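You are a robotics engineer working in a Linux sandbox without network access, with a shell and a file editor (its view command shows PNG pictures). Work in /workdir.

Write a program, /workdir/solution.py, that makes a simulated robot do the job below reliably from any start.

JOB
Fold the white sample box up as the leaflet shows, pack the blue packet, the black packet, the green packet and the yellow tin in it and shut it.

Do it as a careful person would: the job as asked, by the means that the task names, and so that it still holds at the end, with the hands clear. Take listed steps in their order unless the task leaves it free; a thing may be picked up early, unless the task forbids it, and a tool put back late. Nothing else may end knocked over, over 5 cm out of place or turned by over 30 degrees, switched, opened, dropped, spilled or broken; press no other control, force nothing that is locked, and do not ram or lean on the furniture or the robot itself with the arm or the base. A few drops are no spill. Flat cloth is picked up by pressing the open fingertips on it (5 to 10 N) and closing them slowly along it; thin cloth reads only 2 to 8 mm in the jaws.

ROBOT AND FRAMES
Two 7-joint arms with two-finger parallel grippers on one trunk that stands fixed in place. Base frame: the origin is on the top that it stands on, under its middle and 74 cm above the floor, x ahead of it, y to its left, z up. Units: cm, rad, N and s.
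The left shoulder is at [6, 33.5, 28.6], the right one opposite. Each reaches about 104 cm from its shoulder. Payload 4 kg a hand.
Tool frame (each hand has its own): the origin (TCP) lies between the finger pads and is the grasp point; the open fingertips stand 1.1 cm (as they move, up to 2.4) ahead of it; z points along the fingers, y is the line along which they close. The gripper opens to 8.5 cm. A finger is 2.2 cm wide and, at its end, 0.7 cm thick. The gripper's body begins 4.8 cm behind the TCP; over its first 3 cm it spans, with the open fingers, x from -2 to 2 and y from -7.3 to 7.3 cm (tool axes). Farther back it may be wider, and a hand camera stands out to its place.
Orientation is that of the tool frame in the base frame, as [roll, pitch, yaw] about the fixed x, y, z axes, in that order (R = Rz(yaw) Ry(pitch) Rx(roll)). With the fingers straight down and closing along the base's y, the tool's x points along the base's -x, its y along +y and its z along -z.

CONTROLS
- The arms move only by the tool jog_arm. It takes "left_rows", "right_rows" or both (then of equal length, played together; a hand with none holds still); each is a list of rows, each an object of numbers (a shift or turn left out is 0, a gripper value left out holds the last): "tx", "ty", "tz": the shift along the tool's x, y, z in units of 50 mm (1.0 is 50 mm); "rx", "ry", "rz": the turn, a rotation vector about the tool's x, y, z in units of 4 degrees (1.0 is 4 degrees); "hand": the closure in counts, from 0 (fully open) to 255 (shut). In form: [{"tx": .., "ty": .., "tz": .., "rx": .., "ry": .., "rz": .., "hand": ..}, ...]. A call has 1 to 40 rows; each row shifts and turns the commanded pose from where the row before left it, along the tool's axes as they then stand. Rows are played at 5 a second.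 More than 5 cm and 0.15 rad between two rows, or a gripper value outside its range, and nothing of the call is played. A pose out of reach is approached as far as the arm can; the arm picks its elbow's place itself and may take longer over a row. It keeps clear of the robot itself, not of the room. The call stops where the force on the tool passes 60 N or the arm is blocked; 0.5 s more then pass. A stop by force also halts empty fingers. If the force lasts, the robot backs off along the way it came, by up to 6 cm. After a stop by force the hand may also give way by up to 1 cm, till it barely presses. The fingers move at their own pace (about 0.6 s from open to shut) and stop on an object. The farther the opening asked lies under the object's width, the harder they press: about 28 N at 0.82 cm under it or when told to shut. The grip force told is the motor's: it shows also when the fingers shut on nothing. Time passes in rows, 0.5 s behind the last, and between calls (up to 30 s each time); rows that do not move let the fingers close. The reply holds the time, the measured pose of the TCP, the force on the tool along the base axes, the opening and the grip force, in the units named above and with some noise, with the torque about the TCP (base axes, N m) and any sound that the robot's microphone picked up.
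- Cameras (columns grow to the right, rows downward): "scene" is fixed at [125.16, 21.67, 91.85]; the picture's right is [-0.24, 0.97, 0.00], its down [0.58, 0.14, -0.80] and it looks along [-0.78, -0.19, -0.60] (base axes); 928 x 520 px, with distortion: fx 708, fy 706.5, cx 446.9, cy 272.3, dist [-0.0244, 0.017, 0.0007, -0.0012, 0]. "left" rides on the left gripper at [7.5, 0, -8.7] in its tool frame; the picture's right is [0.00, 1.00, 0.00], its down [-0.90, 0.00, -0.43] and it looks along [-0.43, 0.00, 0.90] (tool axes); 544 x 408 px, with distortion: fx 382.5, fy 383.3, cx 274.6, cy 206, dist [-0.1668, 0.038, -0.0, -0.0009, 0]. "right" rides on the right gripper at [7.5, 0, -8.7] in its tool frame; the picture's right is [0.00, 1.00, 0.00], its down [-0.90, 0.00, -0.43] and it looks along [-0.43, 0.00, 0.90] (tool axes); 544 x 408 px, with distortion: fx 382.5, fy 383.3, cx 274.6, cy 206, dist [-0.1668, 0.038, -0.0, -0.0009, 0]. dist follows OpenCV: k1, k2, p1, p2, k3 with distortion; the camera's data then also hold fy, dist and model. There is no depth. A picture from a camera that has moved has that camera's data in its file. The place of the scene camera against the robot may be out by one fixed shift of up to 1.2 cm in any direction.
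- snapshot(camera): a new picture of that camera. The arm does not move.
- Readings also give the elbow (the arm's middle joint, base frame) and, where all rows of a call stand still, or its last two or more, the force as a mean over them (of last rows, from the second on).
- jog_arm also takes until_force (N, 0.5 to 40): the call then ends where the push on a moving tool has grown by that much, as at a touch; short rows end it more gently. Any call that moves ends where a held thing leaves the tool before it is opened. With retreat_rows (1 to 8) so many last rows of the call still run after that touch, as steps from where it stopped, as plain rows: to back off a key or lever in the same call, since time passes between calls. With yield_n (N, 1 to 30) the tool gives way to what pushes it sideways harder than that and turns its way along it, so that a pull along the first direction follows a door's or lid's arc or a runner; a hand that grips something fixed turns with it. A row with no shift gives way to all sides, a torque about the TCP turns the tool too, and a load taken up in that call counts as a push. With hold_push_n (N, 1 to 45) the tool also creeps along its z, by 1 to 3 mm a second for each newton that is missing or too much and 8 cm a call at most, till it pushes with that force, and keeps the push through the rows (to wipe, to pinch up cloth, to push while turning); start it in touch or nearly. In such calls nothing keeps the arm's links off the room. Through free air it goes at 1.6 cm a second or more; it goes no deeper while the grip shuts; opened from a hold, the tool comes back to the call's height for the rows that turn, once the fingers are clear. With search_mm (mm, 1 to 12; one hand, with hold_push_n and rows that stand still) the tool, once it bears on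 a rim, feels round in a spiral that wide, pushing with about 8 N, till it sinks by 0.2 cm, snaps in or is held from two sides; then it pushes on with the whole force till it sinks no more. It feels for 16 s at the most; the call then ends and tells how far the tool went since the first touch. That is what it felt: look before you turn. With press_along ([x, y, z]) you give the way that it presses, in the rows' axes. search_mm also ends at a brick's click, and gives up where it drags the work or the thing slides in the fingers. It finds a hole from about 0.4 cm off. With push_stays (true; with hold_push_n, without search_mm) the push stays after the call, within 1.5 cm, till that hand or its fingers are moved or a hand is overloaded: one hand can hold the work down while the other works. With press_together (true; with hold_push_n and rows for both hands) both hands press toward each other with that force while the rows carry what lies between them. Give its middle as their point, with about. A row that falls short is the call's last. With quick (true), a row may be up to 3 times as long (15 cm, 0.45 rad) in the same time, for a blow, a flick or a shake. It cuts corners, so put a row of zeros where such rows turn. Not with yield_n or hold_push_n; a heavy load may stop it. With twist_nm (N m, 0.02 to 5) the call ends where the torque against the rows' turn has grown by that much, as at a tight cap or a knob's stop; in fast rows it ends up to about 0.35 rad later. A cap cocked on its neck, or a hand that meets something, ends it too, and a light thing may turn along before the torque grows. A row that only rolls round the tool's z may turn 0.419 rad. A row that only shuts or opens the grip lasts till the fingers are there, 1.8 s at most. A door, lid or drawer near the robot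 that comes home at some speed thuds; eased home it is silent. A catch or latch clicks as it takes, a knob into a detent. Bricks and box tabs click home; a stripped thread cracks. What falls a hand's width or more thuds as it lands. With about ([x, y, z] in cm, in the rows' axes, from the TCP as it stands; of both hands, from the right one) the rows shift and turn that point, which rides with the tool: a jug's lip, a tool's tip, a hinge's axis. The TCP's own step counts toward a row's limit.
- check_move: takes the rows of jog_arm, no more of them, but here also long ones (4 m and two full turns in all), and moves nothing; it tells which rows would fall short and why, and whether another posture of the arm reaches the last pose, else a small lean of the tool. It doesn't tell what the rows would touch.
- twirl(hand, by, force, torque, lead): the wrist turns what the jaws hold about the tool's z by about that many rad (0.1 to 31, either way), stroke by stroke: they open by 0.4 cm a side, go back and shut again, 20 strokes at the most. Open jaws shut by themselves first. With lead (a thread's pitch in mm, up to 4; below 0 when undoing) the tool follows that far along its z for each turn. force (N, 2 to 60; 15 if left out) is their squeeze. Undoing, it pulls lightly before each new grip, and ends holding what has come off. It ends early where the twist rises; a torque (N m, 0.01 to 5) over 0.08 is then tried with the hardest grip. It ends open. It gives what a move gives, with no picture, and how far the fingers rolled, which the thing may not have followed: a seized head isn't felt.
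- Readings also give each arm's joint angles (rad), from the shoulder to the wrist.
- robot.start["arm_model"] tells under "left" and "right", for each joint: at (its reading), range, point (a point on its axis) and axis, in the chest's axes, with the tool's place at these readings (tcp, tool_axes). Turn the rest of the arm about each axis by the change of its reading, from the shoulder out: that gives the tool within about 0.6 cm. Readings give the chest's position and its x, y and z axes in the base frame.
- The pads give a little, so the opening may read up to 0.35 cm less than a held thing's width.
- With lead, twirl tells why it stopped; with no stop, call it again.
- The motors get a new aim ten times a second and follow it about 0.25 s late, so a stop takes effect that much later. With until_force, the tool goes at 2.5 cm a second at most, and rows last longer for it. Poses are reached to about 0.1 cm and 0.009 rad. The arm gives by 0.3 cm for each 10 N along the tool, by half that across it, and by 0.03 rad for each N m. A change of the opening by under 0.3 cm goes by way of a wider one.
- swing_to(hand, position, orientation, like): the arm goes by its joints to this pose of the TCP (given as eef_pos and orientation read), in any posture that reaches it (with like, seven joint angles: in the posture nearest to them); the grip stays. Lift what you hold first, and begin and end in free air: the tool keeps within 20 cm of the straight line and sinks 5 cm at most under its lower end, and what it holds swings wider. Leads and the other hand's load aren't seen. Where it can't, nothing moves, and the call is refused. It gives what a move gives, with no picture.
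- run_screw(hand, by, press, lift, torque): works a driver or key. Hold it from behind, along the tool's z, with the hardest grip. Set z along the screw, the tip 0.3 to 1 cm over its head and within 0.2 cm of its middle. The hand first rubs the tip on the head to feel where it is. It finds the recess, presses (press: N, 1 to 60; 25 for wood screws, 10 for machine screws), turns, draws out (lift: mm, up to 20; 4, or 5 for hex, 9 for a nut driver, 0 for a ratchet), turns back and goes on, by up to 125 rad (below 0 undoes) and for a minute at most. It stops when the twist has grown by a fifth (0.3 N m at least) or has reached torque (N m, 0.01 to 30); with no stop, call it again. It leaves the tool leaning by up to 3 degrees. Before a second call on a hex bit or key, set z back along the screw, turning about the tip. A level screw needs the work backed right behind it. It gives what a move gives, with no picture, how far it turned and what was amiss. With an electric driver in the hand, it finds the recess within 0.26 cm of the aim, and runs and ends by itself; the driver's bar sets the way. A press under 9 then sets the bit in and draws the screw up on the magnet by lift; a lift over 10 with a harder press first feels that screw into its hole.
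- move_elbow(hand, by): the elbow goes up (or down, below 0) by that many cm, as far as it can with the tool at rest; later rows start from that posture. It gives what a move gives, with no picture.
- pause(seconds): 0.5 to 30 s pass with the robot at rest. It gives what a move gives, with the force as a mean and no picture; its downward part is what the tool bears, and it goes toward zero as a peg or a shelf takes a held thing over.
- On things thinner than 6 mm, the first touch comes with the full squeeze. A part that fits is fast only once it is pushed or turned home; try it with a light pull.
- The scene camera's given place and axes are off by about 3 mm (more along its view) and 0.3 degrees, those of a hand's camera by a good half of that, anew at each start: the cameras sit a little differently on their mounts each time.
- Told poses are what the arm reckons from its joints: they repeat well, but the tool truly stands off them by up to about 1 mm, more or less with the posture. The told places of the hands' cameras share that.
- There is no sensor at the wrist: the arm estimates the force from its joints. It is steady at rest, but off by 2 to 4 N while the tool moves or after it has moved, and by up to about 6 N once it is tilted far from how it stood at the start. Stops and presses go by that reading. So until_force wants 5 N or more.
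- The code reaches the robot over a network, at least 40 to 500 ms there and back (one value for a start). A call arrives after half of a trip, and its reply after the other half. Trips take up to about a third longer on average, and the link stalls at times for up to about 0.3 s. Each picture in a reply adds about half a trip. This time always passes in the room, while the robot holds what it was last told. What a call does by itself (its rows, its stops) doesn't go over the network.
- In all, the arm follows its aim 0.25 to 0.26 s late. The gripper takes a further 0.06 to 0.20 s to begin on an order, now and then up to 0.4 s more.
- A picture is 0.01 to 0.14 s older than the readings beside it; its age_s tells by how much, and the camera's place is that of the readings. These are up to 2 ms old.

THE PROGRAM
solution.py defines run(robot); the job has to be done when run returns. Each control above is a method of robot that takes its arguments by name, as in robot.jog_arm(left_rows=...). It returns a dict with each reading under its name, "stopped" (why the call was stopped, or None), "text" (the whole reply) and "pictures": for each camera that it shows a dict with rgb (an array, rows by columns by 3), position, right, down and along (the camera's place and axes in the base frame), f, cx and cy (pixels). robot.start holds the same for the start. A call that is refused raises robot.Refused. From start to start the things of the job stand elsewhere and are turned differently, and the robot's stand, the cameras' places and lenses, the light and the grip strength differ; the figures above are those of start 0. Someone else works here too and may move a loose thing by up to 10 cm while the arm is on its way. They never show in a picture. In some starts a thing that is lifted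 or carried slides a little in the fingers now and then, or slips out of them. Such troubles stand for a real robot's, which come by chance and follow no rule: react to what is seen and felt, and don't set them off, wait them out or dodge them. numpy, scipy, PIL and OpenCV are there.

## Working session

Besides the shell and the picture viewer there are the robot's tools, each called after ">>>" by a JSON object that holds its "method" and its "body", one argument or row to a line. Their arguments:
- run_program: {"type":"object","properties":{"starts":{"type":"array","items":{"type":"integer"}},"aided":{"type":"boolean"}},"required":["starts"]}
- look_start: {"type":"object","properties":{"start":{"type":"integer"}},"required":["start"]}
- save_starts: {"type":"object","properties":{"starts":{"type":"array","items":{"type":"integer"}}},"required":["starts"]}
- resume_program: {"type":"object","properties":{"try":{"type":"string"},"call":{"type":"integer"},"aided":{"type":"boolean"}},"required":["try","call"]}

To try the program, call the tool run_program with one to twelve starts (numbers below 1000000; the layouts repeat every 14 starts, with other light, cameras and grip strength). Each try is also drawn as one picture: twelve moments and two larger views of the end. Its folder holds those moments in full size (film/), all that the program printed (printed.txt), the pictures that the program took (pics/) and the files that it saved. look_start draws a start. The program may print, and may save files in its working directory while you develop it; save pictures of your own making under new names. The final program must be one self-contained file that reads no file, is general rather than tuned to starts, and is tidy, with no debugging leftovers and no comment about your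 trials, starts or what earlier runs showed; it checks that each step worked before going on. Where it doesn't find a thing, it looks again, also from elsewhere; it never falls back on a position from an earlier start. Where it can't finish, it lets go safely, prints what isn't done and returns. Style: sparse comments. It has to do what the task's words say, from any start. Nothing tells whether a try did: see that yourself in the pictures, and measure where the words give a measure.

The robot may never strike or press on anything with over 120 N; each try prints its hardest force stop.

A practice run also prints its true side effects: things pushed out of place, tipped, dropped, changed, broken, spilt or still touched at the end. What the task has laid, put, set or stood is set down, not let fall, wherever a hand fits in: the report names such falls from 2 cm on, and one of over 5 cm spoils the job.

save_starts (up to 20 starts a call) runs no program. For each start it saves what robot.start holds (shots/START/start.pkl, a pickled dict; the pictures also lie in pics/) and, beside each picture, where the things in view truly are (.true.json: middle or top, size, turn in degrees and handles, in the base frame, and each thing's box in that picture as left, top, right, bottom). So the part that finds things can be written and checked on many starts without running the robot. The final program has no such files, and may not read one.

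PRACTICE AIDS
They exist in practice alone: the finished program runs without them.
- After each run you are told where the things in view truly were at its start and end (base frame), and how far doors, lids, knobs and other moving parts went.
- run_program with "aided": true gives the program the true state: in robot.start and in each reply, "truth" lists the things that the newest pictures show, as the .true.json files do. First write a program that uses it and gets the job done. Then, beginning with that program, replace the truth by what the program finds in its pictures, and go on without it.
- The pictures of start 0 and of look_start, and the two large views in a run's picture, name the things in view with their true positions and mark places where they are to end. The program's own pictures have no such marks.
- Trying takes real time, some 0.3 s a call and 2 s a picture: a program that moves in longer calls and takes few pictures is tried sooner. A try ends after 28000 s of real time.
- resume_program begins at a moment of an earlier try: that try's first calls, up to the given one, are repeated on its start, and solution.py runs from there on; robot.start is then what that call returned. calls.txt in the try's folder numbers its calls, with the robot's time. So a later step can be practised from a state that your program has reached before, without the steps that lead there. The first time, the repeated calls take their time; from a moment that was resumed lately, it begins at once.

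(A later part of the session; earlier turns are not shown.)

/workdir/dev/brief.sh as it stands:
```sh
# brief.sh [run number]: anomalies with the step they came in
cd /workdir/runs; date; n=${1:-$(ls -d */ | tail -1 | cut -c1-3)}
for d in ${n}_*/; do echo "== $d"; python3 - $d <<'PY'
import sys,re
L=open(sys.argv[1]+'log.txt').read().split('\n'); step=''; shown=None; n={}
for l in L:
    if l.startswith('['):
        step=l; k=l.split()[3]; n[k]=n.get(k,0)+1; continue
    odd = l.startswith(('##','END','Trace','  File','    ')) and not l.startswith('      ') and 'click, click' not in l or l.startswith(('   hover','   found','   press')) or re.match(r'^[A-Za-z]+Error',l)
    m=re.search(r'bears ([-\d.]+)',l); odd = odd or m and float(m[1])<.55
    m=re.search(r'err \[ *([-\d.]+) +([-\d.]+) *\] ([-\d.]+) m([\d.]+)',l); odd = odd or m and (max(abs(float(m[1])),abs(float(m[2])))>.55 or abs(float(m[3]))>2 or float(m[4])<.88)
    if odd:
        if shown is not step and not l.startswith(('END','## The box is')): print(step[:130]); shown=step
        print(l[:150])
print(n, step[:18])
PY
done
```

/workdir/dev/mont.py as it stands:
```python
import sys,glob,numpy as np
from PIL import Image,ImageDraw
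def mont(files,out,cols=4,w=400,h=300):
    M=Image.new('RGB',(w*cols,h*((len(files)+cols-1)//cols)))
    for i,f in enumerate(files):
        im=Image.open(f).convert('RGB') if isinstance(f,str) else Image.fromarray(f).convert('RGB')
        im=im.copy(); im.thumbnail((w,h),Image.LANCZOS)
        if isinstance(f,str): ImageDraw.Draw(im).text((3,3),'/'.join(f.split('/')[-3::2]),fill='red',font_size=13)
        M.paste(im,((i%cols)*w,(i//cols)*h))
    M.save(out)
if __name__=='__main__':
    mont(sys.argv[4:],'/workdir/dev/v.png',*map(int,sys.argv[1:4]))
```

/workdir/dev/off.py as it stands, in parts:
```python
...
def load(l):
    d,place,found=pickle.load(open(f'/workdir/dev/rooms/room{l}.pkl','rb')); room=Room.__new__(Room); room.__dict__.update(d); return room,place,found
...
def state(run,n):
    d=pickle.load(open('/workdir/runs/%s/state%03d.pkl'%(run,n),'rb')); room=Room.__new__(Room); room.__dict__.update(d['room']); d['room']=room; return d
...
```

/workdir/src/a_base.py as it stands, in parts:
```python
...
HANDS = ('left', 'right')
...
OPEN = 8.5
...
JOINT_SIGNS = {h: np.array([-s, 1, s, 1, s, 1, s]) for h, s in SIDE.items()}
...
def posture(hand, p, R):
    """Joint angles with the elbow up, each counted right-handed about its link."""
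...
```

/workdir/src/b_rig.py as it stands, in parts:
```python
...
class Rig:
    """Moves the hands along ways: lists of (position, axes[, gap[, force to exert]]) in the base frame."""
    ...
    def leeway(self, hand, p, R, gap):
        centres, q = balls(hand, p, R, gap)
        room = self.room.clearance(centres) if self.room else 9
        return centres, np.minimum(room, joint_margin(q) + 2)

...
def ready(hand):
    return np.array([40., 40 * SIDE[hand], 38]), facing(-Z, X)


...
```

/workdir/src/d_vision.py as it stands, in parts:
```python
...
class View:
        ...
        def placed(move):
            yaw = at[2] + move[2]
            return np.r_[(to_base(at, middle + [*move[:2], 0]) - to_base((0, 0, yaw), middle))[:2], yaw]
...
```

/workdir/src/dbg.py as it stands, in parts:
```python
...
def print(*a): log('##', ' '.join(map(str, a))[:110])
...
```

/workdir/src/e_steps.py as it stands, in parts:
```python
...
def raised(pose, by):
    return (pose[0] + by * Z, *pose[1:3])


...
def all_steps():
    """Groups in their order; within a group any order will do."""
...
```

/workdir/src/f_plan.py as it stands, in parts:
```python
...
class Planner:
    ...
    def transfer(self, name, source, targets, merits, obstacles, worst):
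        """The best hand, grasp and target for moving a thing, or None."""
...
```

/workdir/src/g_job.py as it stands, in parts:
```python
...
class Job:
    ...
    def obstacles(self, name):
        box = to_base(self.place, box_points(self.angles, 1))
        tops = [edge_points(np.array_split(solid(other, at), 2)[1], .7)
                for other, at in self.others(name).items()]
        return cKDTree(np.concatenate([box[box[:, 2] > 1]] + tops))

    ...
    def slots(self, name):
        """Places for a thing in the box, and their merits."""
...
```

```bash
cd /workdir; sh dev/brief.sh 049; tail -30 dev/o1.txt | cut -c1-200
```

```text
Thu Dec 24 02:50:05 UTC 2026
== 049_start10/
[384 1019s 982r] FOLD lid right 0 0
   hover False at [ 40.8   4.3 177.5] err [0.34 0.2 ] 0.5
## The box is folded, packed and shut.
END 1068r bw=88 fw=90 iw=101 lbe=89 lfe=90 llwng=95 ls=89 l=93 lf=87 rbe=89 rfe=90 rlwng=94 rs=89 wt=78
{'survey': 1, 'SLIDE': 5, 'PARK': 3, 'FOLD': 14, 'PACK': 4} [389 1031s 993r] F
== 049_start11/
[310 926s 904r] PARK green packet left db6.5 [ 1. 25.  4.] -> [12. 12. 90.] err [-0.35  0.4 ]
## Setback: the green packet is not between the fingers
[371 1112s 1041r] FOLD back right 0 0
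## Setback: the fold stands at only 13 degrees
   look at [  24.7  -26.4 -120.1] err [ 0.21 -0.92] 0.9 m0.92 n2 back=16 | fw=90 iw=97 llwng=94 l=28 lf=52 rlwng=96 wt=79
[394 1175s 1092r] FOLD back right 1 0
   look at [  24.2  -25.8 -120.3] err [-0.19 -0.75] -0.3 m0.98 n1 back=13 | fw=90 iw=100 llwng=94 l=26 lf=50 rlwng=96 wt=72
## Setback: the fold stands at only 13 degrees
[416 1240s 1145r] FOLD back right 0 0
   hover False at [  24.5  -26.7 -119.9] err [ 0.48 -0.  ] 0.1
[423 1266s 1158r] FOLD back right 0 1
## Setback: the fold stands at only 11 degrees
[446 1326s 1211r] FOLD back right 0 0
     >> 452 jog_arm stopped in row 13 (left hand): the force on the tool changed by as much as was asked
## Setback: the left hand met something on its way down
[462 1374s 1238r] FOLD back right 1 1
   hover False at [  25.5  -26.9 -119.9] err [0.18 0.42] 0.1
[468 1392s 1248r] FOLD back right 1 1
     >> 472 jog_arm stopped in row 12 (left hand): the force on the tool changed by as much as was asked
## Setback: the left hand met something on its way down
## Stopped, as the left hand met something on its way down. Not done: back, lid
END 1259r fw=41 iw=67 lbe=74 lfe=84 llwng=94 ls=86 l=23 lf=50 rbe=73 rfe=82 rlwng=96 rs=86 wt=48
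{'survey': 1, 'FOLD': 18, 'SLIDE': 5, 'PACK': 4, 'PARK': 2} [468 1392s 1248r] 
== 049_start12/
[97 285s 323r] FOLD s- left 0 5
   found black packet [46. -2.  0.] err [ 0.35 -0.05]
[355 1086s 1063r] PACK blue packet right db1.0 [  4. -46. 240.] -> [ 19.   1. 354.] err [-0.2 -0.2]
     >> 362 jog_arm right hand out of reach, approached as far as the arm can: row 16 (row 16: the arm would meet the robot's body; short by 0.8 cm an
     >> 363 jog_arm right hand out of reach, approached as far as the arm can: row 2 (row 2: the arm would meet the robot's body; short by 1.9 cm and 
     >> 364 jog_arm right hand out of reach, approached as far as the arm can: row 2 (row 2: the arm would meet the robot's body; short by 1.9 cm and 
     >> 365 jog_arm right hand out of reach, approached as far as the arm can: row 2 (row 2: the arm would meet the robot's body; short by 1.9 cm and 
     >> 366 jog_arm right hand out of reach, approached as far as the arm can: row 2 (row 2: the arm would meet the robot's body; short by 1.9 cm and 
## Setback: the arms stopped on their way: out of reach
[379 1142s 1106r] PACK blue packet right db1.0 [  4. -46. 238.] -> [ 20.   1. 354.] err [-0.1 -0.2]
     >> 386 jog_arm right hand out of reach, approached as far as the arm can: row 16 (row 16: the arm would meet the robot's body; short by 0.5 cm an
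     >> 387 jog_arm right hand out of reach, approached as far as the arm can: row 2 (row 2: the arm would meet the robot's body; short by 1.8 cm and 
     >> 388 jog_arm right hand out of reach, approached as far as the arm can: row 2 (row 2: the arm would meet the robot's body; short by 2.0 cm and 
     >> 389 jog_arm right hand out of reach, approached as far as the arm can: row 2 (row 2: the arm would meet the robot's body; short by 1.8 cm and 
     >> 390 jog_arm right hand out of reach, approached as far as the arm can: row 2 (row 2: the arm would meet the robot's body; short by 1.9 cm and 
## Setback: the arms stopped on their way: out of reach
     >> 392 jog_arm the right upper arm leant on something, up to 13 N
     >> 393 jog_arm stopped in row 14 (right hand): the force on the tool changed by as much as was asked
     >> 394 jog_arm stopped in row 2 (right hand): the force on the tool changed by as much as was asked
[418 1245s 1174r] PACK black packet right db2.5 [18. 10.  0.] -> [ 25.  -6. 354.] err [0.2 0.1]
     >> 426 jog_arm stopped in row 11 (right hand): the force on the tool changed by as much as was asked
     >> 427 jog_arm stopped in row 2 (right hand): the force on the tool changed by as much as was asked
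## Setback: the black packet does not go down
[439 1299s 1212r] PACK black packet right db0.0 [18. 10. -1.] -> [ 25.  -6. 354.] err [-0.15 -0.45]
   look at [ 29.3 -16.  -98.2] err [-0.31  0.18] -2.2 m0.86 n1 | 
## Setback: the black packet is not in the box
[460 1353s 1251r] PACK black packet left db0.0 [ 25.  -5. 355.] -> [ 32. -20. 353.] err [0.27 0.  ]
     >> 470 jog_arm heard: thud, thud, thud
## Setback: the black packet is not in the box
     >> 484 jog_arm right hand out of reach, approached as far as the arm can: row 22 (row 22: joint 1 at its end (1 is at the shoulder); short by 0.2
     >> 486 jog_arm right hand out of reach, approached as far as the arm can: row 2 (row 2: joint 1 at its end (1 is at the shoulder); short by 0.2 c
     >> 488 jog_arm right hand out of reach, approached as far as the arm can: row 2 (row 2: joint 1 at its end (1 is at the shoulder); short by 0.2 c
     >> 490 jog_arm right hand out of reach, approached as far as the arm can: row 1 (row 1: joint 1 at its end (1 is at the shoulder); short by 1.1 c
     >> 492 jog_arm right hand out of reach, approached as far as the arm can: row 2 (row 2: joint 1 at its end (1 is at the shoulder); short by 0.2 c
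## Setback: the arms stopped on their way: out of reach
     >> 506 jog_arm right hand out of reach, approached as far as the arm can: row 23 (row 23: joint 1 at its end (1 is at the shoulder); short by 0.2
     >> 508 jog_arm right hand out of reach, approached as far as the arm can: row 2 (row 2: joint 1 at its end (1 is at the shoulder); short by 0.2 c
     >> 510 jog_arm right hand out of reach, approached as far as the arm can: row 2 (row 2: joint 1 at its end (1 is at the shoulder); short by 0.2 c
     >> 512 jog_arm right hand out of reach, approached as far as the arm can: row 1 (row 1: joint 1 at its end (1 is at the shoulder); short by 1.1 c
     >> 514 jog_arm right hand out of reach, approached as far as the arm can: row 2 (row 2: joint 1 at its end (1 is at the shoulder); short by 0.3 c
## Setback: the arms stopped on their way: out of reach
## Stopped, as the arms stopped on their way: out of reach. Not done: black packet, green packet, yellow tin, bac
END 1346r fw=90 iw=98 lbe=85 lfe=90 llwng=96 ls=90 lf=65 rbe=86 rfe=90 rlwng=97 rs=91 wt=81
{'survey': 1, 'PARK': 6, 'SLIDE': 5, 'FOLD': 12, 'PACK': 6} [460 1353s 1251r] 
== 049_start13/
[324 860s 885r] FOLD lid right 0 0
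   hover False at [ 55.9   3.2 176.9] err [-0.22 -0.07] -0.1
## The box is folded, packed and shut.
END 971r bw=90 fw=90 iw=98 lbe=90 lfe=90 llwng=96 ls=89 l=91 lf=90 rbe=90 rfe=90 rlwng=94 rs=89 wt=82
{'survey': 1, 'FOLD': 14, 'SLIDE': 2, 'PACK': 4} [328 871s 892r] FO
== 049_start7/
[203 556s 609r] FOLD w- right 0 9
   settle 0.48 bears 0.05
   settle 0.48 bears 0.02
   settle 0.48 bears 0.00
## Setback: the fold stands at only 26 degrees
[341 897s 902r] FOLD lid right 0 0
   hover False at [ 53.4  -4.5 176.7] err [-0.11  0.14] 0.7
## The box is folded, packed and shut.
END 993r bw=90 fw=90 iw=97 lbe=90 lfe=90 llwng=96 ls=89 l=91 lf=89 rbe=90 rfe=90 rlwng=94 rs=89 wt=82
{'survey': 1, 'FOLD': 15, 'SLIDE': 1, 'PACK': 4} [346 910s 911r] FO
== 049_start9/
[32 88s 145r] FOLD s- left 0 11
   found black packet [53. 37. 36.] err [-0.15  0.25]
[53 149s 203r] FOLD s+ right 0 11
   found black packet [53. 37. 36.] err [-0.25  0.2 ]
[78 219s 268r] FOLD e-- left 1 0
   found black packet [53. 36. 36.] err [-0.35  0.1 ]
[96 264s 313r] FOLD e-+ right 0 0
   found black packet [53. 36. 36.] err [-0.3  0.1]
[130 350s 399r] FOLD e++ right 0 0
   found black packet [53. 37. 36.] err [-0.3   0.15]
[309 853s 905r] PACK black packet left db0.0 [44. 44.  0.] -> [ 45.  15. 290.] err [-0.4 -0.1]
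     >> 316 jog_arm stopped in row 15 (left hand): the force on the tool changed by as much as was asked
[358 966s 999r] FOLD lid right 0 0
   hover False at [  47.    19.9 -159.9] err [ 0.14 -0.23] 0.1
## The box is folded, packed and shut.
END 1091r bw=88 fw=90 iw=95 lbe=89 lfe=90 llwng=96 ls=89 l=93 lf=87 rbe=89 rfe=90 rlwng=94 rs=89 wt=84
{'survey': 1, 'FOLD': 15, 'PARK': 2, 'SLIDE': 3, 'PACK': 4} [363 980s 1009r] F
   MOVE [ 21 -32  43] n=3 grips=1 6s hit=[]: s+L2.3 
   MOVE [ 41 -32  73] n=11 grips=1 15s hit=['blu', 'gre']: s-R1.7 e+-R2.3 e--R2.3 
   MOVE [  41  -36 -137] n=16 grips=1 14s hit=['bla']: e++R2.5 e-+R2.4 innL2.5 
   MOVE [ 41 -30  93] n=14 grips=1 5s hit=[]: froR2.3 w+L1.8 
   MOVE [  19  -20 -117] n=20 grips=2 6s hit=[]: flaR2.4 w-L1.7 bluL2.5 blaL2.5 greL2.5 yelL2.5 bacR2.5 
   MOVE [  31  -30 -137] n=7 grips=1 6s hit=[]: lidR2.5
5 
   MOVE [  7 -20  33] n=4 grips=1 2s hit=[]: s+L2.2 
   MOVE [ 41 -26  83] n=18 grips=1 10s hit=['bla', 'gre']: s-R2.3 e+-R2.3 e--R2.3 
   MOVE [  45  -40 -177] n=11 grips=1 16s hit=['blu', 'yel']: e-+R2.4 e++R2.4 innL2.5 
   MOVE [ 41 -30  93] n=10 grips=1 6s hit=[]: froR2.3 w+L1.8 
   MOVE [  21  -20 -117] n=16 grips=1 8s hit=[]: w-L2.4 flaR2.4 bluL2.5 blaL2.5 greL2.5 yelL2.5 bacR2.5 
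   MOVE [  31  -30 -137] n=6 grips=1 7s hit=[]: lidR2.5
8 s-R2.5!bla 
   MOVE [ 40  10 -59] n=15 grips=1 41s hit=['blu', 'bla']: s+R2.5 e-+L2.5 e+-R2.5 e++L2.5 e--R2.4 innL2.4 froR1.7 w-L2.4 flaL1.4 
   MOVE [ 34   8 -59] n=4 grips=1 13s hit=[]: w+R2.4 bluL2.5 blaL2.5 greL2.5 yelL2.5 bacL2.5 lidL1.4
10 
   MOVE [ 32  -3 145] n=11 grips=1 3s hit=['blu', 'gre', 'yel']: s+R2.4 s-L2.3 e-+R2.5 e--L2.3 e++R2.0 e+-L2.0 innL2.5 
   MOVE [ 40   7 135] n=6 grips=1 6s hit=[]: froL1.4 w+R2.4 w-L2.4 
   MOVE [  22    9 -105] n=13 grips=1 7s hit=[]: flaL2.4 bluR2.5 blaL2.5 greR2.5 yelR2.5 bacL2.4 
   MOVE [  38    9 -175] n=9 grips=1 5s hit=[]: lidR2.5
11 s-L2.3 
   MOVE [  28   -8 -172] n=5 grips=1 15s hit=[]: s+L1.7 e-+R2.5 e--L2.4 e+-L2.4 
   MOVE [ 30 -32  18] n=22 grips=1 14s hit=[]: e++L2.3 innR2.2 froR1.4 w+R2.2 flaR1.0 
   MOVE [ 28 -30  -2] n=3 grips=1 7s hit=[]: w-L1.6 bluL2.4 blaL2.5 greL2.4 yelL2.5 
   MOVE [28 26 -2] n=29 grips=1 8s hit=[]: bacL2.5 lidL1.3
12 
   MOVE [ 33  -6 142] n=12 grips=1 3s hit=['blu', 'bla', 'gre', 'yel']: s-R2.5 s+R2.4 e-+R2.3 e--L2.3 e+-L2.3 e++L1.4 innL2.5 
   MOVE [39 -4 52] n=10 grips=1 7s hit=[]: froR1.8 w+R1.8 w-L1.8 flaR0.6 bluL2.4 blaR2.5 greR2.5 yelL2.5 
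   MOVE [39 -4  2] n=6 grips=1 7s hit=[]: bacL2.5 lidL2.5
```

```bash
cd /workdir/runs; awk '/^\[3[0-9][0-9] |^\[4/{p=1} p' 049_start12/log.txt | cut -c1-260 | head -90; grep -n "^\[" 049_start12/log.txt | cut -c1-140 | head -24
```

```text
[48 139s 194r] PARK blue packet left db0.0 [ 33. -13.  44.] -> [ 36. -14.   0.] err [-0.1  0. ]
[57 167s 217r] PARK yellow tin right db0.5 [35. -2.  0.] -> [ 8. 12.  0.] err [-0.2   0.05]
[66 193s 243r] SLIDE left [-1.  3.  3.] 0.5 to [ 20.6  -2.3 141.9] 6
[76 222s 270r] SLIDE left [0. 3. 3.] 0.0 to [ 22.4  -1.2 142.8] 4
[87 250s 294r] FOLD s- left 0 5
[87 250s 295r] PARK blue packet right db1.0 [ 36. -14.   0.] -> [  4. -46. 240.] err [-0.2  0. ]
[97 285s 323r] FOLD s- left 0 5
   settle 0.25 bears 0.90
   found black packet [46. -2.  0.] err [ 0.35 -0.05]
   look at [ 20.3  -3.6 142.2] err [ 0.27 -0.29] 0.2 m0.98 n1 s-=87 | lbe=-12 lfe=-12 ls=85
[122 364s 412r] SLIDE left [-9.  0.  5.] 0.0 to [ 28.3  -1.6 142.2] 5
[131 413s 445r] FOLD s+ right 0 7
   settle 0.33 bears 0.70
   look at [ 28.1  -1.8 142.8] err [ 0.27 -0.07] -0.2 m0.95 n1 s+=85 | lbe=-12 lfe=-12 ls=85 rbe=-12 rfe=-12 rs=85
[152 480s 506r] FOLD e++ left 0 0
   look at [ 28.   -1.9 143. ] err [0.35 0.06] 0.0 m0.95 n1 e++=88 | lbe=-12 lfe=-12 ls=85 rbe=88 rfe=-12 rs=83
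[168 520s 546r] FOLD e-+ right 0 0
   look at [ 27.9  -1.8 142.4] err [0.35 0.1 ] 0.4 m0.96 n1 e-+=85 | lbe=85 lfe=-12 ls=86 rbe=88 rfe=-12 rs=83
[186 565s 615r] PARK black packet right db0.0 [46. -2.  0.] -> [18. 10.  0.] err [ 0.35 -0.05]
[196 613s 667r] SLIDE left [-9.  0.  5.] 0.0 to [ 31.9  -5.8 112.4] 4
[206 658s 699r] FOLD e-- right 1 0
   look at [ 32.   -5.1 113. ] err [ 0.33 -0.28] 0.0 m0.97 n1 e--=107 | lbe=85 lfe=86 ls=86 rbe=87 rfe=-12 rs=83
[224 703s 741r] FOLD e+- left 0 13
   look at [ 31.9  -5.2 112.8] err [ 0.31 -0.18] -0.2 m0.99 n1 e+-=102 | lbe=85 lfe=86 ls=86 rbe=87 rfe=87 rs=83
[242 751s 778r] FOLD inner left 0 0
   settle 0.16 bears 0.91
   look at [ 31.8  -5.2 113. ] err [ 0.33 -0.12] -0.0 m0.98 n1 inner=11 | iw=16 wt=4
[258 796s 815r] FOLD front right 1 2
     >> 281 jog_arm heard: click, click
   look at [ 32.   -4.5 114.6] err [ 0.39 -0.17] 0.6 m0.99 n1 front=90 | fw=90 iw=98 wt=82
[286 883s 904r] SLIDE right [-9.  0.  5.] 0.0 to [ 22.   -2.5 -95.4] 16
[297 926s 932r] FOLD w- left 0 0
   settle 0.15 bears 0.89
   look at [ 22.   -2.9 -95.6] err [0.37 0.05] 0.4 m0.98 n1 w-=107 | fw=90 iw=98 llwng=96 wt=81
[316 975s 971r] FOLD flap left 0 5
   settle 0.00 bears 0.99
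   look at [ 22.1  -2.4 -95.6] err [-0.13  0.07] 0.4 m0.98 n1 flap=64 | fw=90 iw=98 llwng=96 lf=65 wt=81
[336 1033s 1022r] FOLD w+ right 0 0
   settle 0.23 bears 0.92
   look at [ 21.5  -2.4 -95.8] err [ 0.08 -0.54] 0.2 m0.98 n1 w+=98 | fw=90 iw=98 llwng=96 lf=65 rlwng=97 wt=81
[355 1086s 1063r] PACK blue packet right db1.0 [  4. -46. 240.] -> [ 19.   1. 354.] err [-0.2 -0.2]
     >> 362 jog_arm right hand out of reach, approached as far as the arm can: row 16 (row 16: the arm would meet the robot's body; short by 0.8 cm and 0.035 rad)
     >> 363 jog_arm right hand out of reach, approached as far as the arm can: row 2 (row 2: the arm would meet the robot's body; short by 1.9 cm and 0.087 rad)
     >> 364 jog_arm right hand out of reach, approached as far as the arm can: row 2 (row 2: the arm would meet the robot's body; short by 1.9 cm and 0.087 rad)
     >> 365 jog_arm right hand out of reach, approached as far as the arm can: row 2 (row 2: the arm would meet the robot's body; short by 1.9 cm and 0.07 rad)
     >> 366 jog_arm right hand out of reach, approached as far as the arm can: row 2 (row 2: the arm would meet the robot's body; short by 1.9 cm and 0.087 rad)
## Setback: the arms stopped on their way: out of reach
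[379 1142s 1106r] PACK blue packet right db1.0 [  4. -46. 238.] -> [ 20.   1. 354.] err [-0.1 -0.2]
     >> 386 jog_arm right hand out of reach, approached as far as the arm can: row 16 (row 16: the arm would meet the robot's body; short by 0.5 cm and 0.017 rad)
     >> 387 jog_arm right hand out of reach, approached as far as the arm can: row 2 (row 2: the arm would meet the robot's body; short by 1.8 cm and 0.07 rad)
     >> 388 jog_arm right hand out of reach, approached as far as the arm can: row 2 (row 2: the arm would meet the robot's body; short by 2.0 cm and 0.087 rad)
     >> 389 jog_arm right hand out of reach, approached as far as the arm can: row 2 (row 2: the arm would meet the robot's body; short by 1.8 cm and 0.07 rad)
     >> 390 jog_arm right hand out of reach, approached as far as the arm can: row 2 (row 2: the arm would meet the robot's body; short by 1.9 cm and 0.087 rad)
## Setback: the arms stopped on their way: out of reach
     >> 392 jog_arm the right upper arm leant on something, up to 13 N
     >> 393 jog_arm stopped in row 14 (right hand): the force on the tool changed by as much as was asked
     >> 394 jog_arm stopped in row 2 (right hand): the force on the tool changed by as much as was asked
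[404 1200s 1143r] PACK blue packet right db1.0 [  4. -46. 238.] -> [ 20.   1. 354.] err [-0.3  -0.35]
[418 1245s 1174r] PACK black packet right db2.5 [18. 10.  0.] -> [ 25.  -6. 354.] err [0.2 0.1]
     >> 426 jog_arm stopped in row 11 (right hand): the force on the tool changed by as much as was asked
     >> 427 jog_arm stopped in row 2 (right hand): the force on the tool changed by as much as was asked
## Setback: the black packet does not go down
[439 1299s 1212r] PACK black packet right db0.0 [18. 10. -1.] -> [ 25.  -6. 354.] err [-0.15 -0.45]
   look at [ 29.3 -16.  -98.2] err [-0.31  0.18] -2.2 m0.86 n1 | 
## Setback: the black packet is not in the box
[460 1353s 1251r] PACK black packet left db0.0 [ 25.  -5. 355.] -> [ 32. -20. 353.] err [0.27 0.  ]
     >> 470 jog_arm heard: thud, thud, thud
## Setback: the black packet is not in the box
     >> 484 jog_arm right hand out of reach, approached as far as the arm can: row 22 (row 22: joint 1 at its end (1 is at the shoulder); short by 0.2 cm and 0.07 rad)
     >> 486 jog_arm right hand out of reach, approached as far as the arm can: row 2 (row 2: joint 1 at its end (1 is at the shoulder); short by 0.2 cm and 0.07 rad)
     >> 488 jog_arm right hand out of reach, approached as far as the arm can: row 2 (row 2: joint 1 at its end (1 is at the shoulder); short by 0.2 cm and 0.07 rad)
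     >> 490 jog_arm right hand out of reach, approached as far as the arm can: row 1 (row 1: joint 1 at its end (1 is at the shoulder); short by 1.1 cm and 0.017 rad)
     >> 492 jog_arm right hand out of reach, approached as far as the arm can: row 2 (row 2: joint 1 at its end (1 is at the shoulder); short by 0.2 cm and 0.07 rad)
## Setback: the arms stopped on their way: out of reach
     >> 506 jog_arm right hand out of reach, approached as far as the arm can: row 23 (row 23: joint 1 at its end (1 is at the shoulder); short by 0.2 cm and 0.07 rad)
     >> 508 jog_arm right hand out of reach, approached as far as the arm can: row 2 (row 2: joint 1 at its end (1 is at the shoulder); short by 0.2 cm and 0.07 rad)
     >> 510 jog_arm right hand out of reach, approached as far as the arm can: row 2 (row 2: joint 1 at its end (1 is at the shoulder); short by 0.2 cm and 0.07 rad)
     >> 512 jog_arm right hand out of reach, approached as far as the arm can: row 1 (row 1: joint 1 at its end (1 is at the shoulder); short by 1.1 cm and 0.017 rad)
     >> 514 jog_arm right hand out of reach, approached as far as the arm can: row 2 (row 2: joint 1 at its end (1 is at the shoulder); short by 0.3 cm and 0.07 rad)
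## Setback: the arms stopped on their way: out of reach
## Stopped, as the arms stopped on their way: out of reach. Not done: black packet, green packet, yellow tin, bac
END 1346r fw=90 iw=98 lbe=85 lfe=90 llwng=96 ls=90 lf=65 rbe=86 rfe=90 rlwng=97 rs=91 wt=81
1:[28 79s 134r] survey at [ 10.6 -12.3 141.9] err [ 0.32 -0.17] -0.1 blu [ 33 -13  44] bla [12 11 14] gre [ 26   7 114] yel [35 -2  0]
2:[28 79s 139r] PARK green packet right db1.0 [ 26.   7. 114.] -> [ 0. 12. 30.] err [-0.2   0.05]
3:[38 114s 166r] PARK black packet right db0.0 [12. 11. 14.] -> [46. -2.  0.] err [0. 0.]
4:[48 139s 194r] PARK blue packet left db0.0 [ 33. -13.  44.] -> [ 36. -14.   0.] err [-0.1  0. ]
5:[57 167s 217r] PARK yellow tin right db0.5 [35. -2.  0.] -> [ 8. 12.  0.] err [-0.2   0.05]
6:[66 193s 243r] SLIDE left [-1.  3.  3.] 0.5 to [ 20.6  -2.3 141.9] 6
7:[76 222s 270r] SLIDE left [0. 3. 3.] 0.0 to [ 22.4  -1.2 142.8] 4
8:[87 250s 294r] FOLD s- left 0 5
9:[87 250s 295r] PARK blue packet right db1.0 [ 36. -14.   0.] -> [  4. -46. 240.] err [-0.2  0. ]
10:[97 285s 323r] FOLD s- left 0 5
14:[122 364s 412r] SLIDE left [-9.  0.  5.] 0.0 to [ 28.3  -1.6 142.2] 5
15:[131 413s 445r] FOLD s+ right 0 7
18:[152 480s 506r] FOLD e++ left 0 0
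20:[168 520s 546r] FOLD e-+ right 0 0
22:[186 565s 615r] PARK black packet right db0.0 [46. -2.  0.] -> [18. 10.  0.] err [ 0.35 -0.05]
23:[196 613s 667r] SLIDE left [-9.  0.  5.] 0.0 to [ 31.9  -5.8 112.4] 4
24:[206 658s 699r] FOLD e-- right 1 0
26:[224 703s 741r] FOLD e+- left 0 13
28:[242 751s 778r] FOLD inner left 0 0
31:[258 796s 815r] FOLD front right 1 2
34:[286 883s 904r] SLIDE right [-9.  0.  5.] 0.0 to [ 22.   -2.5 -95.4] 16
35:[297 926s 932r] FOLD w- left 0 0
38:[316 975s 971r] FOLD flap left 0 5
41:[336 1033s 1022r] FOLD w+ right 0 0
```

View /workdir/runs/049_start12/film.png

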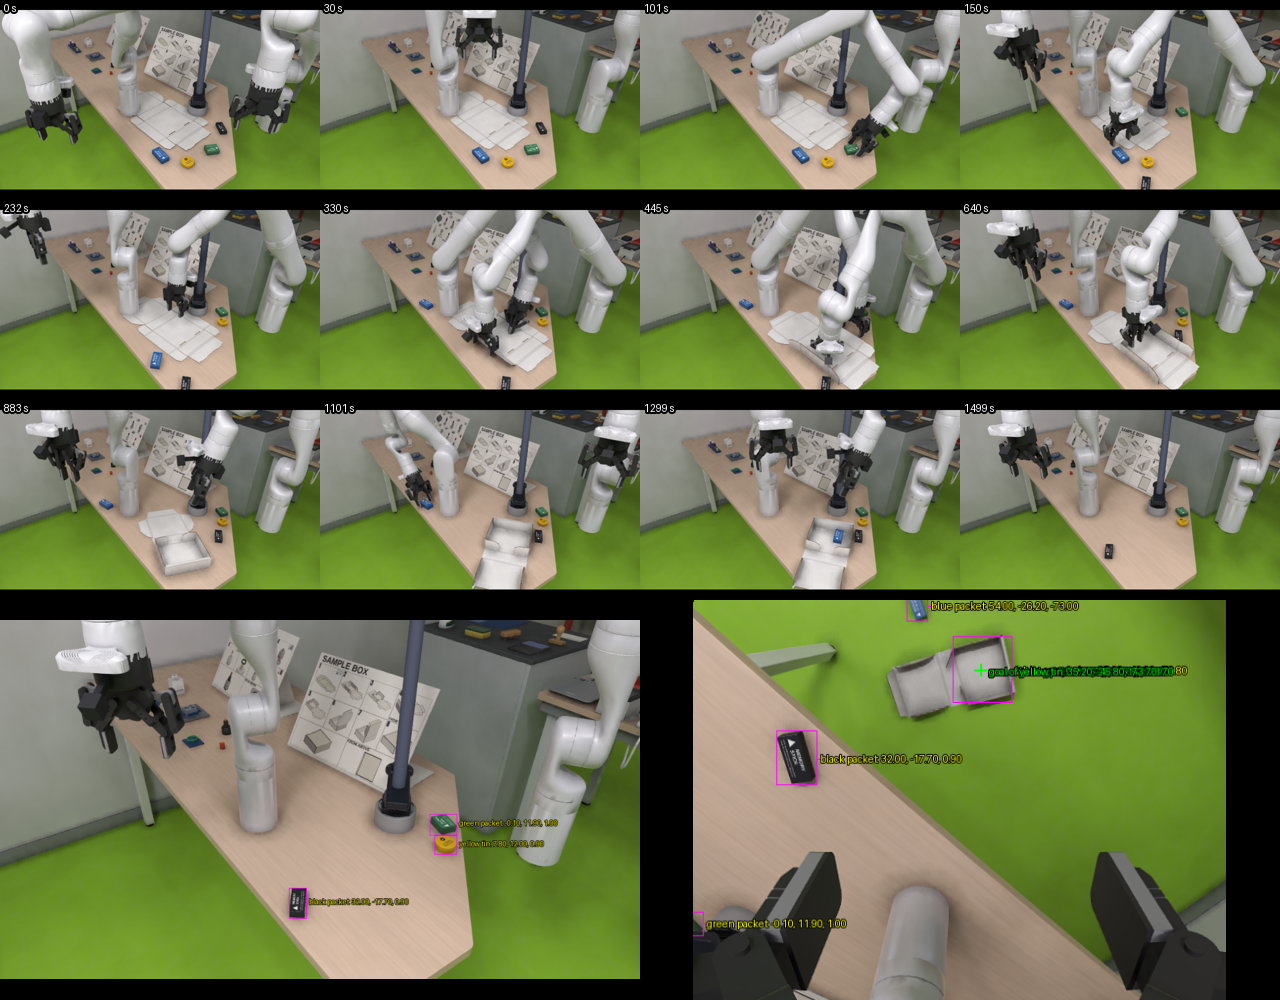

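```bash
cd /workdir/runs/049_start12; sed -n '358,367p;420,428p;441,447p;480,493p' calls.txt | cut -c1-330; ls | head -50 | tr '\n' ' '; cat /workdir/dev/off.py | head -60
```

```text
358 1095.5 s snapshot
359 1096.8 s jog_arm
360 1100.7 s jog_arm
361 1102.5 s jog_arm
362 1107.1 s jog_arm
363 1108.4 s jog_arm
364 1109.6 s jog_arm
365 1111.0 s jog_arm
366 1112.2 s jog_arm
367 1113.6 s pause
420 1253.2 s snapshot
421 1254.7 s jog_arm
422 1258.5 s jog_arm
423 1260.3 s jog_arm
424 1262.8 s jog_arm
425 1264.8 s move_elbow
426 1267.9 s jog_arm
427 1269.2 s jog_arm
428 1270.5 s pause
441 1306.8 s move_elbow
442 1307.1 s snapshot
443 1308.6 s jog_arm
444 1312.2 s jog_arm
445 1318.5 s jog_arm
446 1321.0 s jog_arm
447 1322.4 s move_elbow
480 1409.9 s snapshot
481 1416.7 s jog_arm
482 1418.7 s move_elbow
483 1419.0 s snapshot
484 1429.1 s jog_arm
485 1430.3 s move_elbow
486 1431.5 s jog_arm
487 1432.7 s move_elbow
488 1433.9 s jog_arm
489 1435.0 s move_elbow
490 1436.1 s jog_arm
491 1437.2 s move_elbow
492 1438.4 s jog_arm
493 1439.5 s move_elbow
calls.txt film film.png log.txt look028.pkl look076.pkl look087.pkl look122.pkl look131.pkl look152.pkl look168.pkl look186.pkl look206.pkl look224.pkl look242.pkl look258.pkl look286.pkl look297.pkl look316.pkl look336.pkl look355.pkl look379.pkl look404.pkl look418.pkl look439.pkl look452.pkl look460.pkl look471.pkl pics printed.txt solution.py state028.pkl state038.pkl state048.pkl state057.pkl state066.pkl state076.pkl state087.pkl state097.pkl state122.pkl state131.pkl state152.pkl state168.pkl state186.pkl state196.pkl state206.pkl state224.pkl state242.pkl state258.pkl state286.pkl for f in 'a_base b_rig c_model d_vision e_steps f_plan'.split(): exec(open(f'/workdir/src/{f}.py').read())
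import pickle,time,sys
from mont import mont
np.set_printoptions(precision=2,suppress=True,linewidth=170)
def load(l):
    d,place,found=pickle.load(open(f'/workdir/dev/rooms/room{l}.pkl','rb')); room=Room.__new__(Room); room.__dict__.update(d); return room,place,found
def draw(room,boxes=(),things={},label='',k=4,dots=()):
    H=(room.solid*(room.LEVELS+2)).max(-1)
    im=np.where(room.top[...,None],[200,170,140],[60,120,40]).astype(np.uint8)
    im[H>0]=cv2.applyColorMap((H*8).astype(np.uint8),cv2.COLORMAP_JET)[...,::-1][H>0]; im[from_columns(GROUND)<0]=0
    im=cv2.resize(im,None,fx=k,fy=k,interpolation=0)
    px=lambda p:np.round((p[...,:2]-GRID_ORIGIN+.5)[...,::-1]*k).astype(np.int32)
    for n,p in things.items(): cv2.fillConvexPoly(im,cv2.convexHull(px(solid(n,p))),{'bl':(0,0,0) if 'ack ' in n else (0,0,255),'gr':(0,200,0),'ye':(255,255,0)}[n[:2]])
    cols=[(255,255,255),(255,0,255),(255,0,0),(0,255,255),(255,128,0),(0,0,128),(128,0,0),(0,80,0)]
    for i,(place,ang) in enumerate(boxes):
        for mid,_ in panels(ang).values(): cv2.polylines(im,[px(to_base(place,mid))],True,cols[i%8],1)
    for d in dots: cv2.circle(im,tuple(int(c) for c in px(np.array(d))),3,(255,0,0),-1)
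    im=np.ascontiguousarray(im[::-1,::-1][20*k:,20*k:-20*k]); cv2.putText(im,str(label),(5,25),0,.9,(255,255,0),2); return im
def state(run,n):
    d=pickle.load(open('/workdir/runs/%s/state%03d.pkl'%(run,n),'rb')); room=Room.__new__(Room); room.__dict__.update(d['room']); d['room']=room; return d
def look(run,n,room=None):
    raws,place,angles,loose,truth,whites=pickle.load(open('/workdir/runs/%s/look%03d.pkl'%(run,n),'rb'))
    vs=[]
    for raw in raws:
        v=View(*raw,room); v.balance(*whites[v.camera]); p=raw[1]
        K=lambda fx,fy:np.array([[fx,0,p['cx']],[0,fy,p['cy']],[0,0,1]])
        v.rgb=cv2.undistort(np.asarray(p['rgb']),K(p['f'],p.get('fy',p['f'])),np.array(p.get('dist',[0]*5),float),None,K(v.f,v.f)); vs.append(v)
    return vs,place,angles,truth
def wire(v,place,angles,im=None,col=(255,0,0)):
    im=v.rgb.copy() if im is None else im
    for mid,_ in panels(angles).values(): cv2.polylines(im,[np.round(v.project(to_base(place,mid))).astype(np.int32)],True,col,1)
    return im
def show(ims,name='v.png'):
    h=max(i.shape[0] for i in ims); cv2.imwrite('/workdir/dev/'+name,np.hstack([np.pad(i,((0,h-i.shape[0]),(0,0),(0,0))) for i in ims])[...,::-1])
import json
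def picview(run,name,whites,room=None,gap=OPEN):
    p=json.load(open('/workdir/runs/%s/pics/%s.json'%(run,name))); p['rgb']=cv2.imread('/workdir/runs/%s/pics/%s.png'%(run,name))[...,::-1].copy(); h=name.split('_')[1]
    r,dn,al=(np.array(p[k]) for k in('right','down','along')); x=-.903*dn-.43*al; z=-.43*dn+.903*al; R=np.stack([x,r,z],1); t=np.array(p['position'])-R@(7.5,0,-8.7)
    v=View(h,p,{h:balls(h,t,R,gap)[0]},room); v.balance(*whites[h]); K=lambda fx,fy:np.array([[fx,0,p['cx']],[0,fy,p['cy']],[0,0,1]])
    v.rgb=cv2.undistort(p['rgb'],K(p['f'],p['fy']),np.array(p['dist'],float),None,K(v.f,v.f)); return v
```

```bash
cd /workdir/dev; cat > t18.py <<'E'
exec(open('off.py').read()); exec(open('../src/g_job.py').read())
from scipy.spatial.transform import Rotation
def fake(room, poses, gaps=None):
    g=Rig.__new__(Rig); g.room=room; g.carrying=None; g.reading={}
    for h,(p,R) in poses.items():
        g.reading.update({h+'_eef_pos':p,h+'_orientation':Rotation.from_matrix(R).as_euler('xyz'),h+'_finger_gap':(gaps or {}).get(h,OPEN),h+'_joint angles':JOINT_SIGNS[h]*posture(h,p,R)})
    return g
def job_from(run,n):
    d=state(run,n); j=Job.__new__(Job); j.groups=[g for g in ([s for s in g if s.name in d['todo']] for g in all_steps()) if g]
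    j.place,j.angles,j.things,j.packed=(d[k] for k in('place','angles','things','packed')); j.planner=Planner(d['room']); j.rig=fake(d['room'],{h:ready(h) for h in HANDS}); return j
if __name__=='__main__':
    j=job_from('049_start12',355); name='blue packet'
    hand,g,t=j.planner.transfer(name,j.things[name],*j.slots(name),j.obstacles(name),2.6)
    a=placed(j.things[name],[(g.p,g.R,None)])[0]; b=raised(placed(t,[(g.p,g.R,None)])[0],7)
    rig=fake(j.rig.room,{'left':ready('left'),'right':a[:2]},{'right':3.5}); rig.carrying='right'
    for att in (0,2,3,4):
        plan=rig.plan({'right':b},10,att)
        for ways in plan:
            if 'right' in ways:
                P=np.array([w[0] for w in ways['right']]);R=np.array([w[1] for w in ways['right']]); c,f=rig.leeway('right',P,R,3.5); q=posture('right',P,R)
                print(att,len(P),f.min())
                if att==0:
                    for i in range(len(P)): print(i+1,P[i],R[i][:,2],R[i][:,0],q[i],'%.1f'%f[i])
E
python3 t18.py
```

```text
0 42 0.8270377712996639
1 [  3.43 -46.98   7.04] [ 0.25  0.43 -0.87] [-0.43 -0.75 -0.5 ] [-1.94  0.55 -0.    2.37  0.12  0.74  0.05] 4.3
2 [  3.43 -46.98  11.16] [ 0.25  0.43 -0.87] [-0.43 -0.75 -0.5 ] [-1.94  0.42 -0.    2.34  0.1   0.91  0.07] 3.4
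3 [  3.43 -46.98  15.28] [ 0.25  0.43 -0.87] [-0.43 -0.75 -0.5 ] [-1.94  0.3  -0.    2.29  0.09  1.07  0.09] 2.6
4 [  3.43 -46.98  19.4 ] [ 0.25  0.43 -0.87] [-0.43 -0.75 -0.5 ] [-1.94  0.19 -0.    2.23  0.08  1.24  0.11] 2.9
5 [  3.43 -46.98  23.52] [ 0.25  0.43 -0.87] [-0.43 -0.75 -0.5 ] [-1.94  0.11 -0.    2.15  0.08  1.4   0.12] 3.3
6 [  3.43 -46.98  27.64] [ 0.25  0.43 -0.87] [-0.43 -0.75 -0.5 ] [-1.94  0.04 -0.    2.07  0.08  1.55  0.13] 3.6
7 [  3.43 -46.98  31.76] [ 0.25  0.43 -0.87] [-0.43 -0.75 -0.5 ] [-1.94 -0.   -0.    1.97  0.08  1.69  0.15] 4.5
8 [  3.43 -46.98  35.88] [ 0.25  0.43 -0.87] [-0.43 -0.75 -0.5 ] [-1.94 -0.04 -0.    1.87  0.08  1.83  0.16] 6.3
9 [  3.43 -46.98  40.  ] [ 0.25  0.43 -0.87] [-0.43 -0.75 -0.5 ] [-1.94 -0.06 -0.    1.75  0.09  1.97  0.17] 3.3
10 [  4.12 -45.07  40.  ] [ 0.21  0.45 -0.87] [-0.37 -0.78 -0.49] [-1.89 -0.11 -0.    1.79  0.06  1.97  0.13] 3.2
11 [  4.8  -43.15  40.  ] [ 0.17  0.46 -0.87] [-0.31 -0.81 -0.49] [-1.84 -0.16 -0.    1.83  0.05  1.98  0.1 ] 3.0
12 [  5.49 -41.24  40.  ] [ 0.13  0.47 -0.87] [-0.24 -0.84 -0.49] [-1.78 -0.21 -0.    1.86  0.04  1.99  0.08] 2.8
13 [  6.17 -39.32  40.  ] [ 0.09  0.47 -0.88] [-0.18 -0.86 -0.48] [-1.7  -0.26 -0.    1.9   0.03  2.    0.08] 2.4
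14 [  6.86 -37.41  40.  ] [ 0.06  0.47 -0.88] [-0.11 -0.87 -0.48] [-1.62 -0.31 -0.    1.93  0.04  2.02  0.08] 2.0
15 [  7.54 -35.49  40.  ] [ 0.02  0.47 -0.88] [-0.04 -0.88 -0.47] [-1.51 -0.36 -0.    1.95  0.05  2.04  0.11] 1.5
16 [  8.22 -33.57  40.  ] [-0.02  0.47 -0.88] [ 0.03 -0.88 -0.47] [-1.38 -0.4  -0.    1.97  0.08  2.06  0.17] 1.1
17 [  8.91 -31.66  40.  ] [-0.06  0.47 -0.88] [ 0.1  -0.88 -0.47] [-1.21 -0.44 -0.    1.99  0.12  2.07  0.27] 0.8
18 [  9.59 -29.74  40.  ] [-0.09  0.46 -0.88] [ 0.17 -0.87 -0.47] [-1.01 -0.47 -0.    2.    0.19  2.06  0.41] 0.9
19 [ 10.28 -27.83  40.  ] [-0.13  0.45 -0.88] [ 0.24 -0.85 -0.47] [-0.78 -0.49 -0.    2.01  0.26  2.04  0.58] 1.5
20 [ 10.96 -25.91  40.  ] [-0.16  0.44 -0.89] [ 0.31 -0.83 -0.47] [-0.53 -0.49 -0.    2.01  0.33  1.99  0.76] 2.7
21 [ 11.65 -24.    40.  ] [-0.2   0.42 -0.89] [ 0.37 -0.8  -0.47] [-0.29 -0.47 -0.    2.    0.38  1.93  0.92] 3.8
22 [ 12.33 -22.08  40.  ] [-0.23  0.4  -0.89] [ 0.44 -0.77 -0.46] [-0.08 -0.44 -0.    1.99  0.41  1.86  1.04] 5.3
23 [ 13.02 -20.16  40.  ] [-0.26  0.39 -0.89] [ 0.5  -0.73 -0.47] [ 0.09 -0.4   0.    1.97  0.43  1.8   1.12] 6.6
24 [ 13.7  -18.25  40.  ] [-0.29  0.37 -0.88] [ 0.55 -0.69 -0.47] [ 0.23 -0.35  0.    1.94  0.44  1.75  1.16] 6.7
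25 [ 14.39 -16.33  40.  ] [-0.32  0.34 -0.88] [ 0.61 -0.64 -0.47] [ 0.35 -0.29  0.    1.91  0.45  1.71  1.18] 8.8
26 [ 15.07 -14.42  40.  ] [-0.35  0.32 -0.88] [ 0.66 -0.59 -0.47] [ 0.44 -0.23  0.    1.87  0.45  1.69  1.18] 9.6
27 [ 15.75 -12.5   40.  ] [-0.37  0.29 -0.88] [ 0.7  -0.54 -0.47] [ 0.51 -0.16  0.    1.83  0.45  1.67  1.17] 10.4
28 [ 16.44 -10.59  40.  ] [-0.4   0.26 -0.88] [ 0.74 -0.48 -0.47] [ 0.58 -0.1   0.    1.77  0.45  1.67  1.15] 10.8
29 [17.12 -8.67 40.  ] [-0.42  0.23 -0.88] [ 0.77 -0.42 -0.48] [ 0.63 -0.03  0.    1.71  0.45  1.67  1.13] 10.7
30 [17.81 -6.76 40.  ] [-0.44  0.2  -0.88] [ 0.8  -0.35 -0.48] [0.68 0.03 0.   1.65 0.45 1.69 1.1 ] 10.3
31 [18.49 -4.84 40.  ] [-0.46  0.16 -0.87] [ 0.82 -0.29 -0.49] [0.72 0.1  0.   1.58 0.44 1.71 1.07] 9.8
32 [19.18 -2.92 40.  ] [-0.47  0.13 -0.87] [ 0.84 -0.22 -0.49] [0.76 0.17 0.   1.5  0.44 1.74 1.04] 9.0
33 [19.86 -1.01 40.  ] [-0.49  0.09 -0.87] [ 0.86 -0.16 -0.49] [0.8  0.24 0.   1.41 0.43 1.78 1.01] 8.1
34 [20.55  0.91 40.  ] [-0.5   0.05 -0.87] [ 0.86 -0.09 -0.5 ] [0.83 0.32 0.   1.31 0.43 1.82 0.97] 7.0
35 [20.55  0.91 36.24] [-0.5   0.05 -0.87] [ 0.86 -0.09 -0.5 ] [0.83 0.33 0.   1.42 0.42 1.72 0.93] 9.6
36 [20.55  0.91 32.48] [-0.5   0.05 -0.87] [ 0.86 -0.09 -0.5 ] [0.83 0.35 0.   1.51 0.41 1.61 0.88] 11.8
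37 [20.55  0.91 28.72] [-0.5   0.05 -0.87] [ 0.86 -0.09 -0.5 ] [0.83 0.38 0.   1.59 0.41 1.51 0.84] 11.5
38 [20.55  0.91 24.96] [-0.5   0.05 -0.87] [ 0.86 -0.09 -0.5 ] [0.83 0.42 0.   1.66 0.42 1.41 0.79] 11.2
39 [20.55  0.91 21.2 ] [-0.5   0.05 -0.87] [ 0.86 -0.09 -0.5 ] [0.83 0.46 0.   1.72 0.43 1.31 0.74] 10.7
40 [20.55  0.91 17.44] [-0.5   0.05 -0.87] [ 0.86 -0.09 -0.5 ] [0.83 0.52 0.   1.78 0.44 1.21 0.7 ] 10.0
41 [20.55  0.91 13.68] [-0.5   0.05 -0.87] [ 0.86 -0.09 -0.5 ] [0.83 0.59 0.   1.82 0.46 1.12 0.65] 9.2
42 [20.55  0.91  9.92] [-0.5   0.05 -0.87] [ 0.86 -0.09 -0.5 ] [0.83 0.66 0.   1.85 0.49 1.03 0.59] 8.3
2 42 0.8270377712996639
3 42 0.8270377712996639
4 42 0.8270377712996639
```

```bash
cd /workdir; python3 - <<'E'
import pickle,glob
d=pickle.load(open(sorted(glob.glob('shots/*/start.pkl'))[0],'rb'))
m=d['arm_model']
for h in ('left','right'):
    J=m[h]['joints'] if isinstance(m[h],dict) and 'joints' in m[h] else m[h]
    print(h,[ (j['range']) for j in J] if isinstance(J,list) else J.keys())
E
grep -l swing_to dev/*.py; cat runs/*/log.txt | grep -o "joint [0-9] at its end\|would meet[a-z' ]*\|leant on something" | sort | uniq -c; ls runs/049_start12/pics | tail -24 | tr '\n' ' '
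```

```text
left dict_keys(['at', 'range', 'point', 'axis', 'slides', 'tcp', 'tool_axes'])
right dict_keys(['at', 'range', 'point', 'axis', 'slides', 'tcp', 'tool_axes'])
dev/lib0.py
dev/lib1.py
     16 joint 1 at its end
      2 joint 6 at its end
      1 joint 7 at its end
      1 leant on something
     11 would meet the other arm
     13 would meet the robot's body
493_right.json 493_right.png 503_right.json 503_right.png 508_right.json 508_right.png 511_left.json 511_left.png 513_left.json 513_left.png 523_right.json 523_right.png 529_right.json 529_right.png 532_right.json 532_right.png 535_right.json 535_right.png 552_right.json 552_right.png 555_right.json 555_right.png 558_right.json 558_right.png 
```

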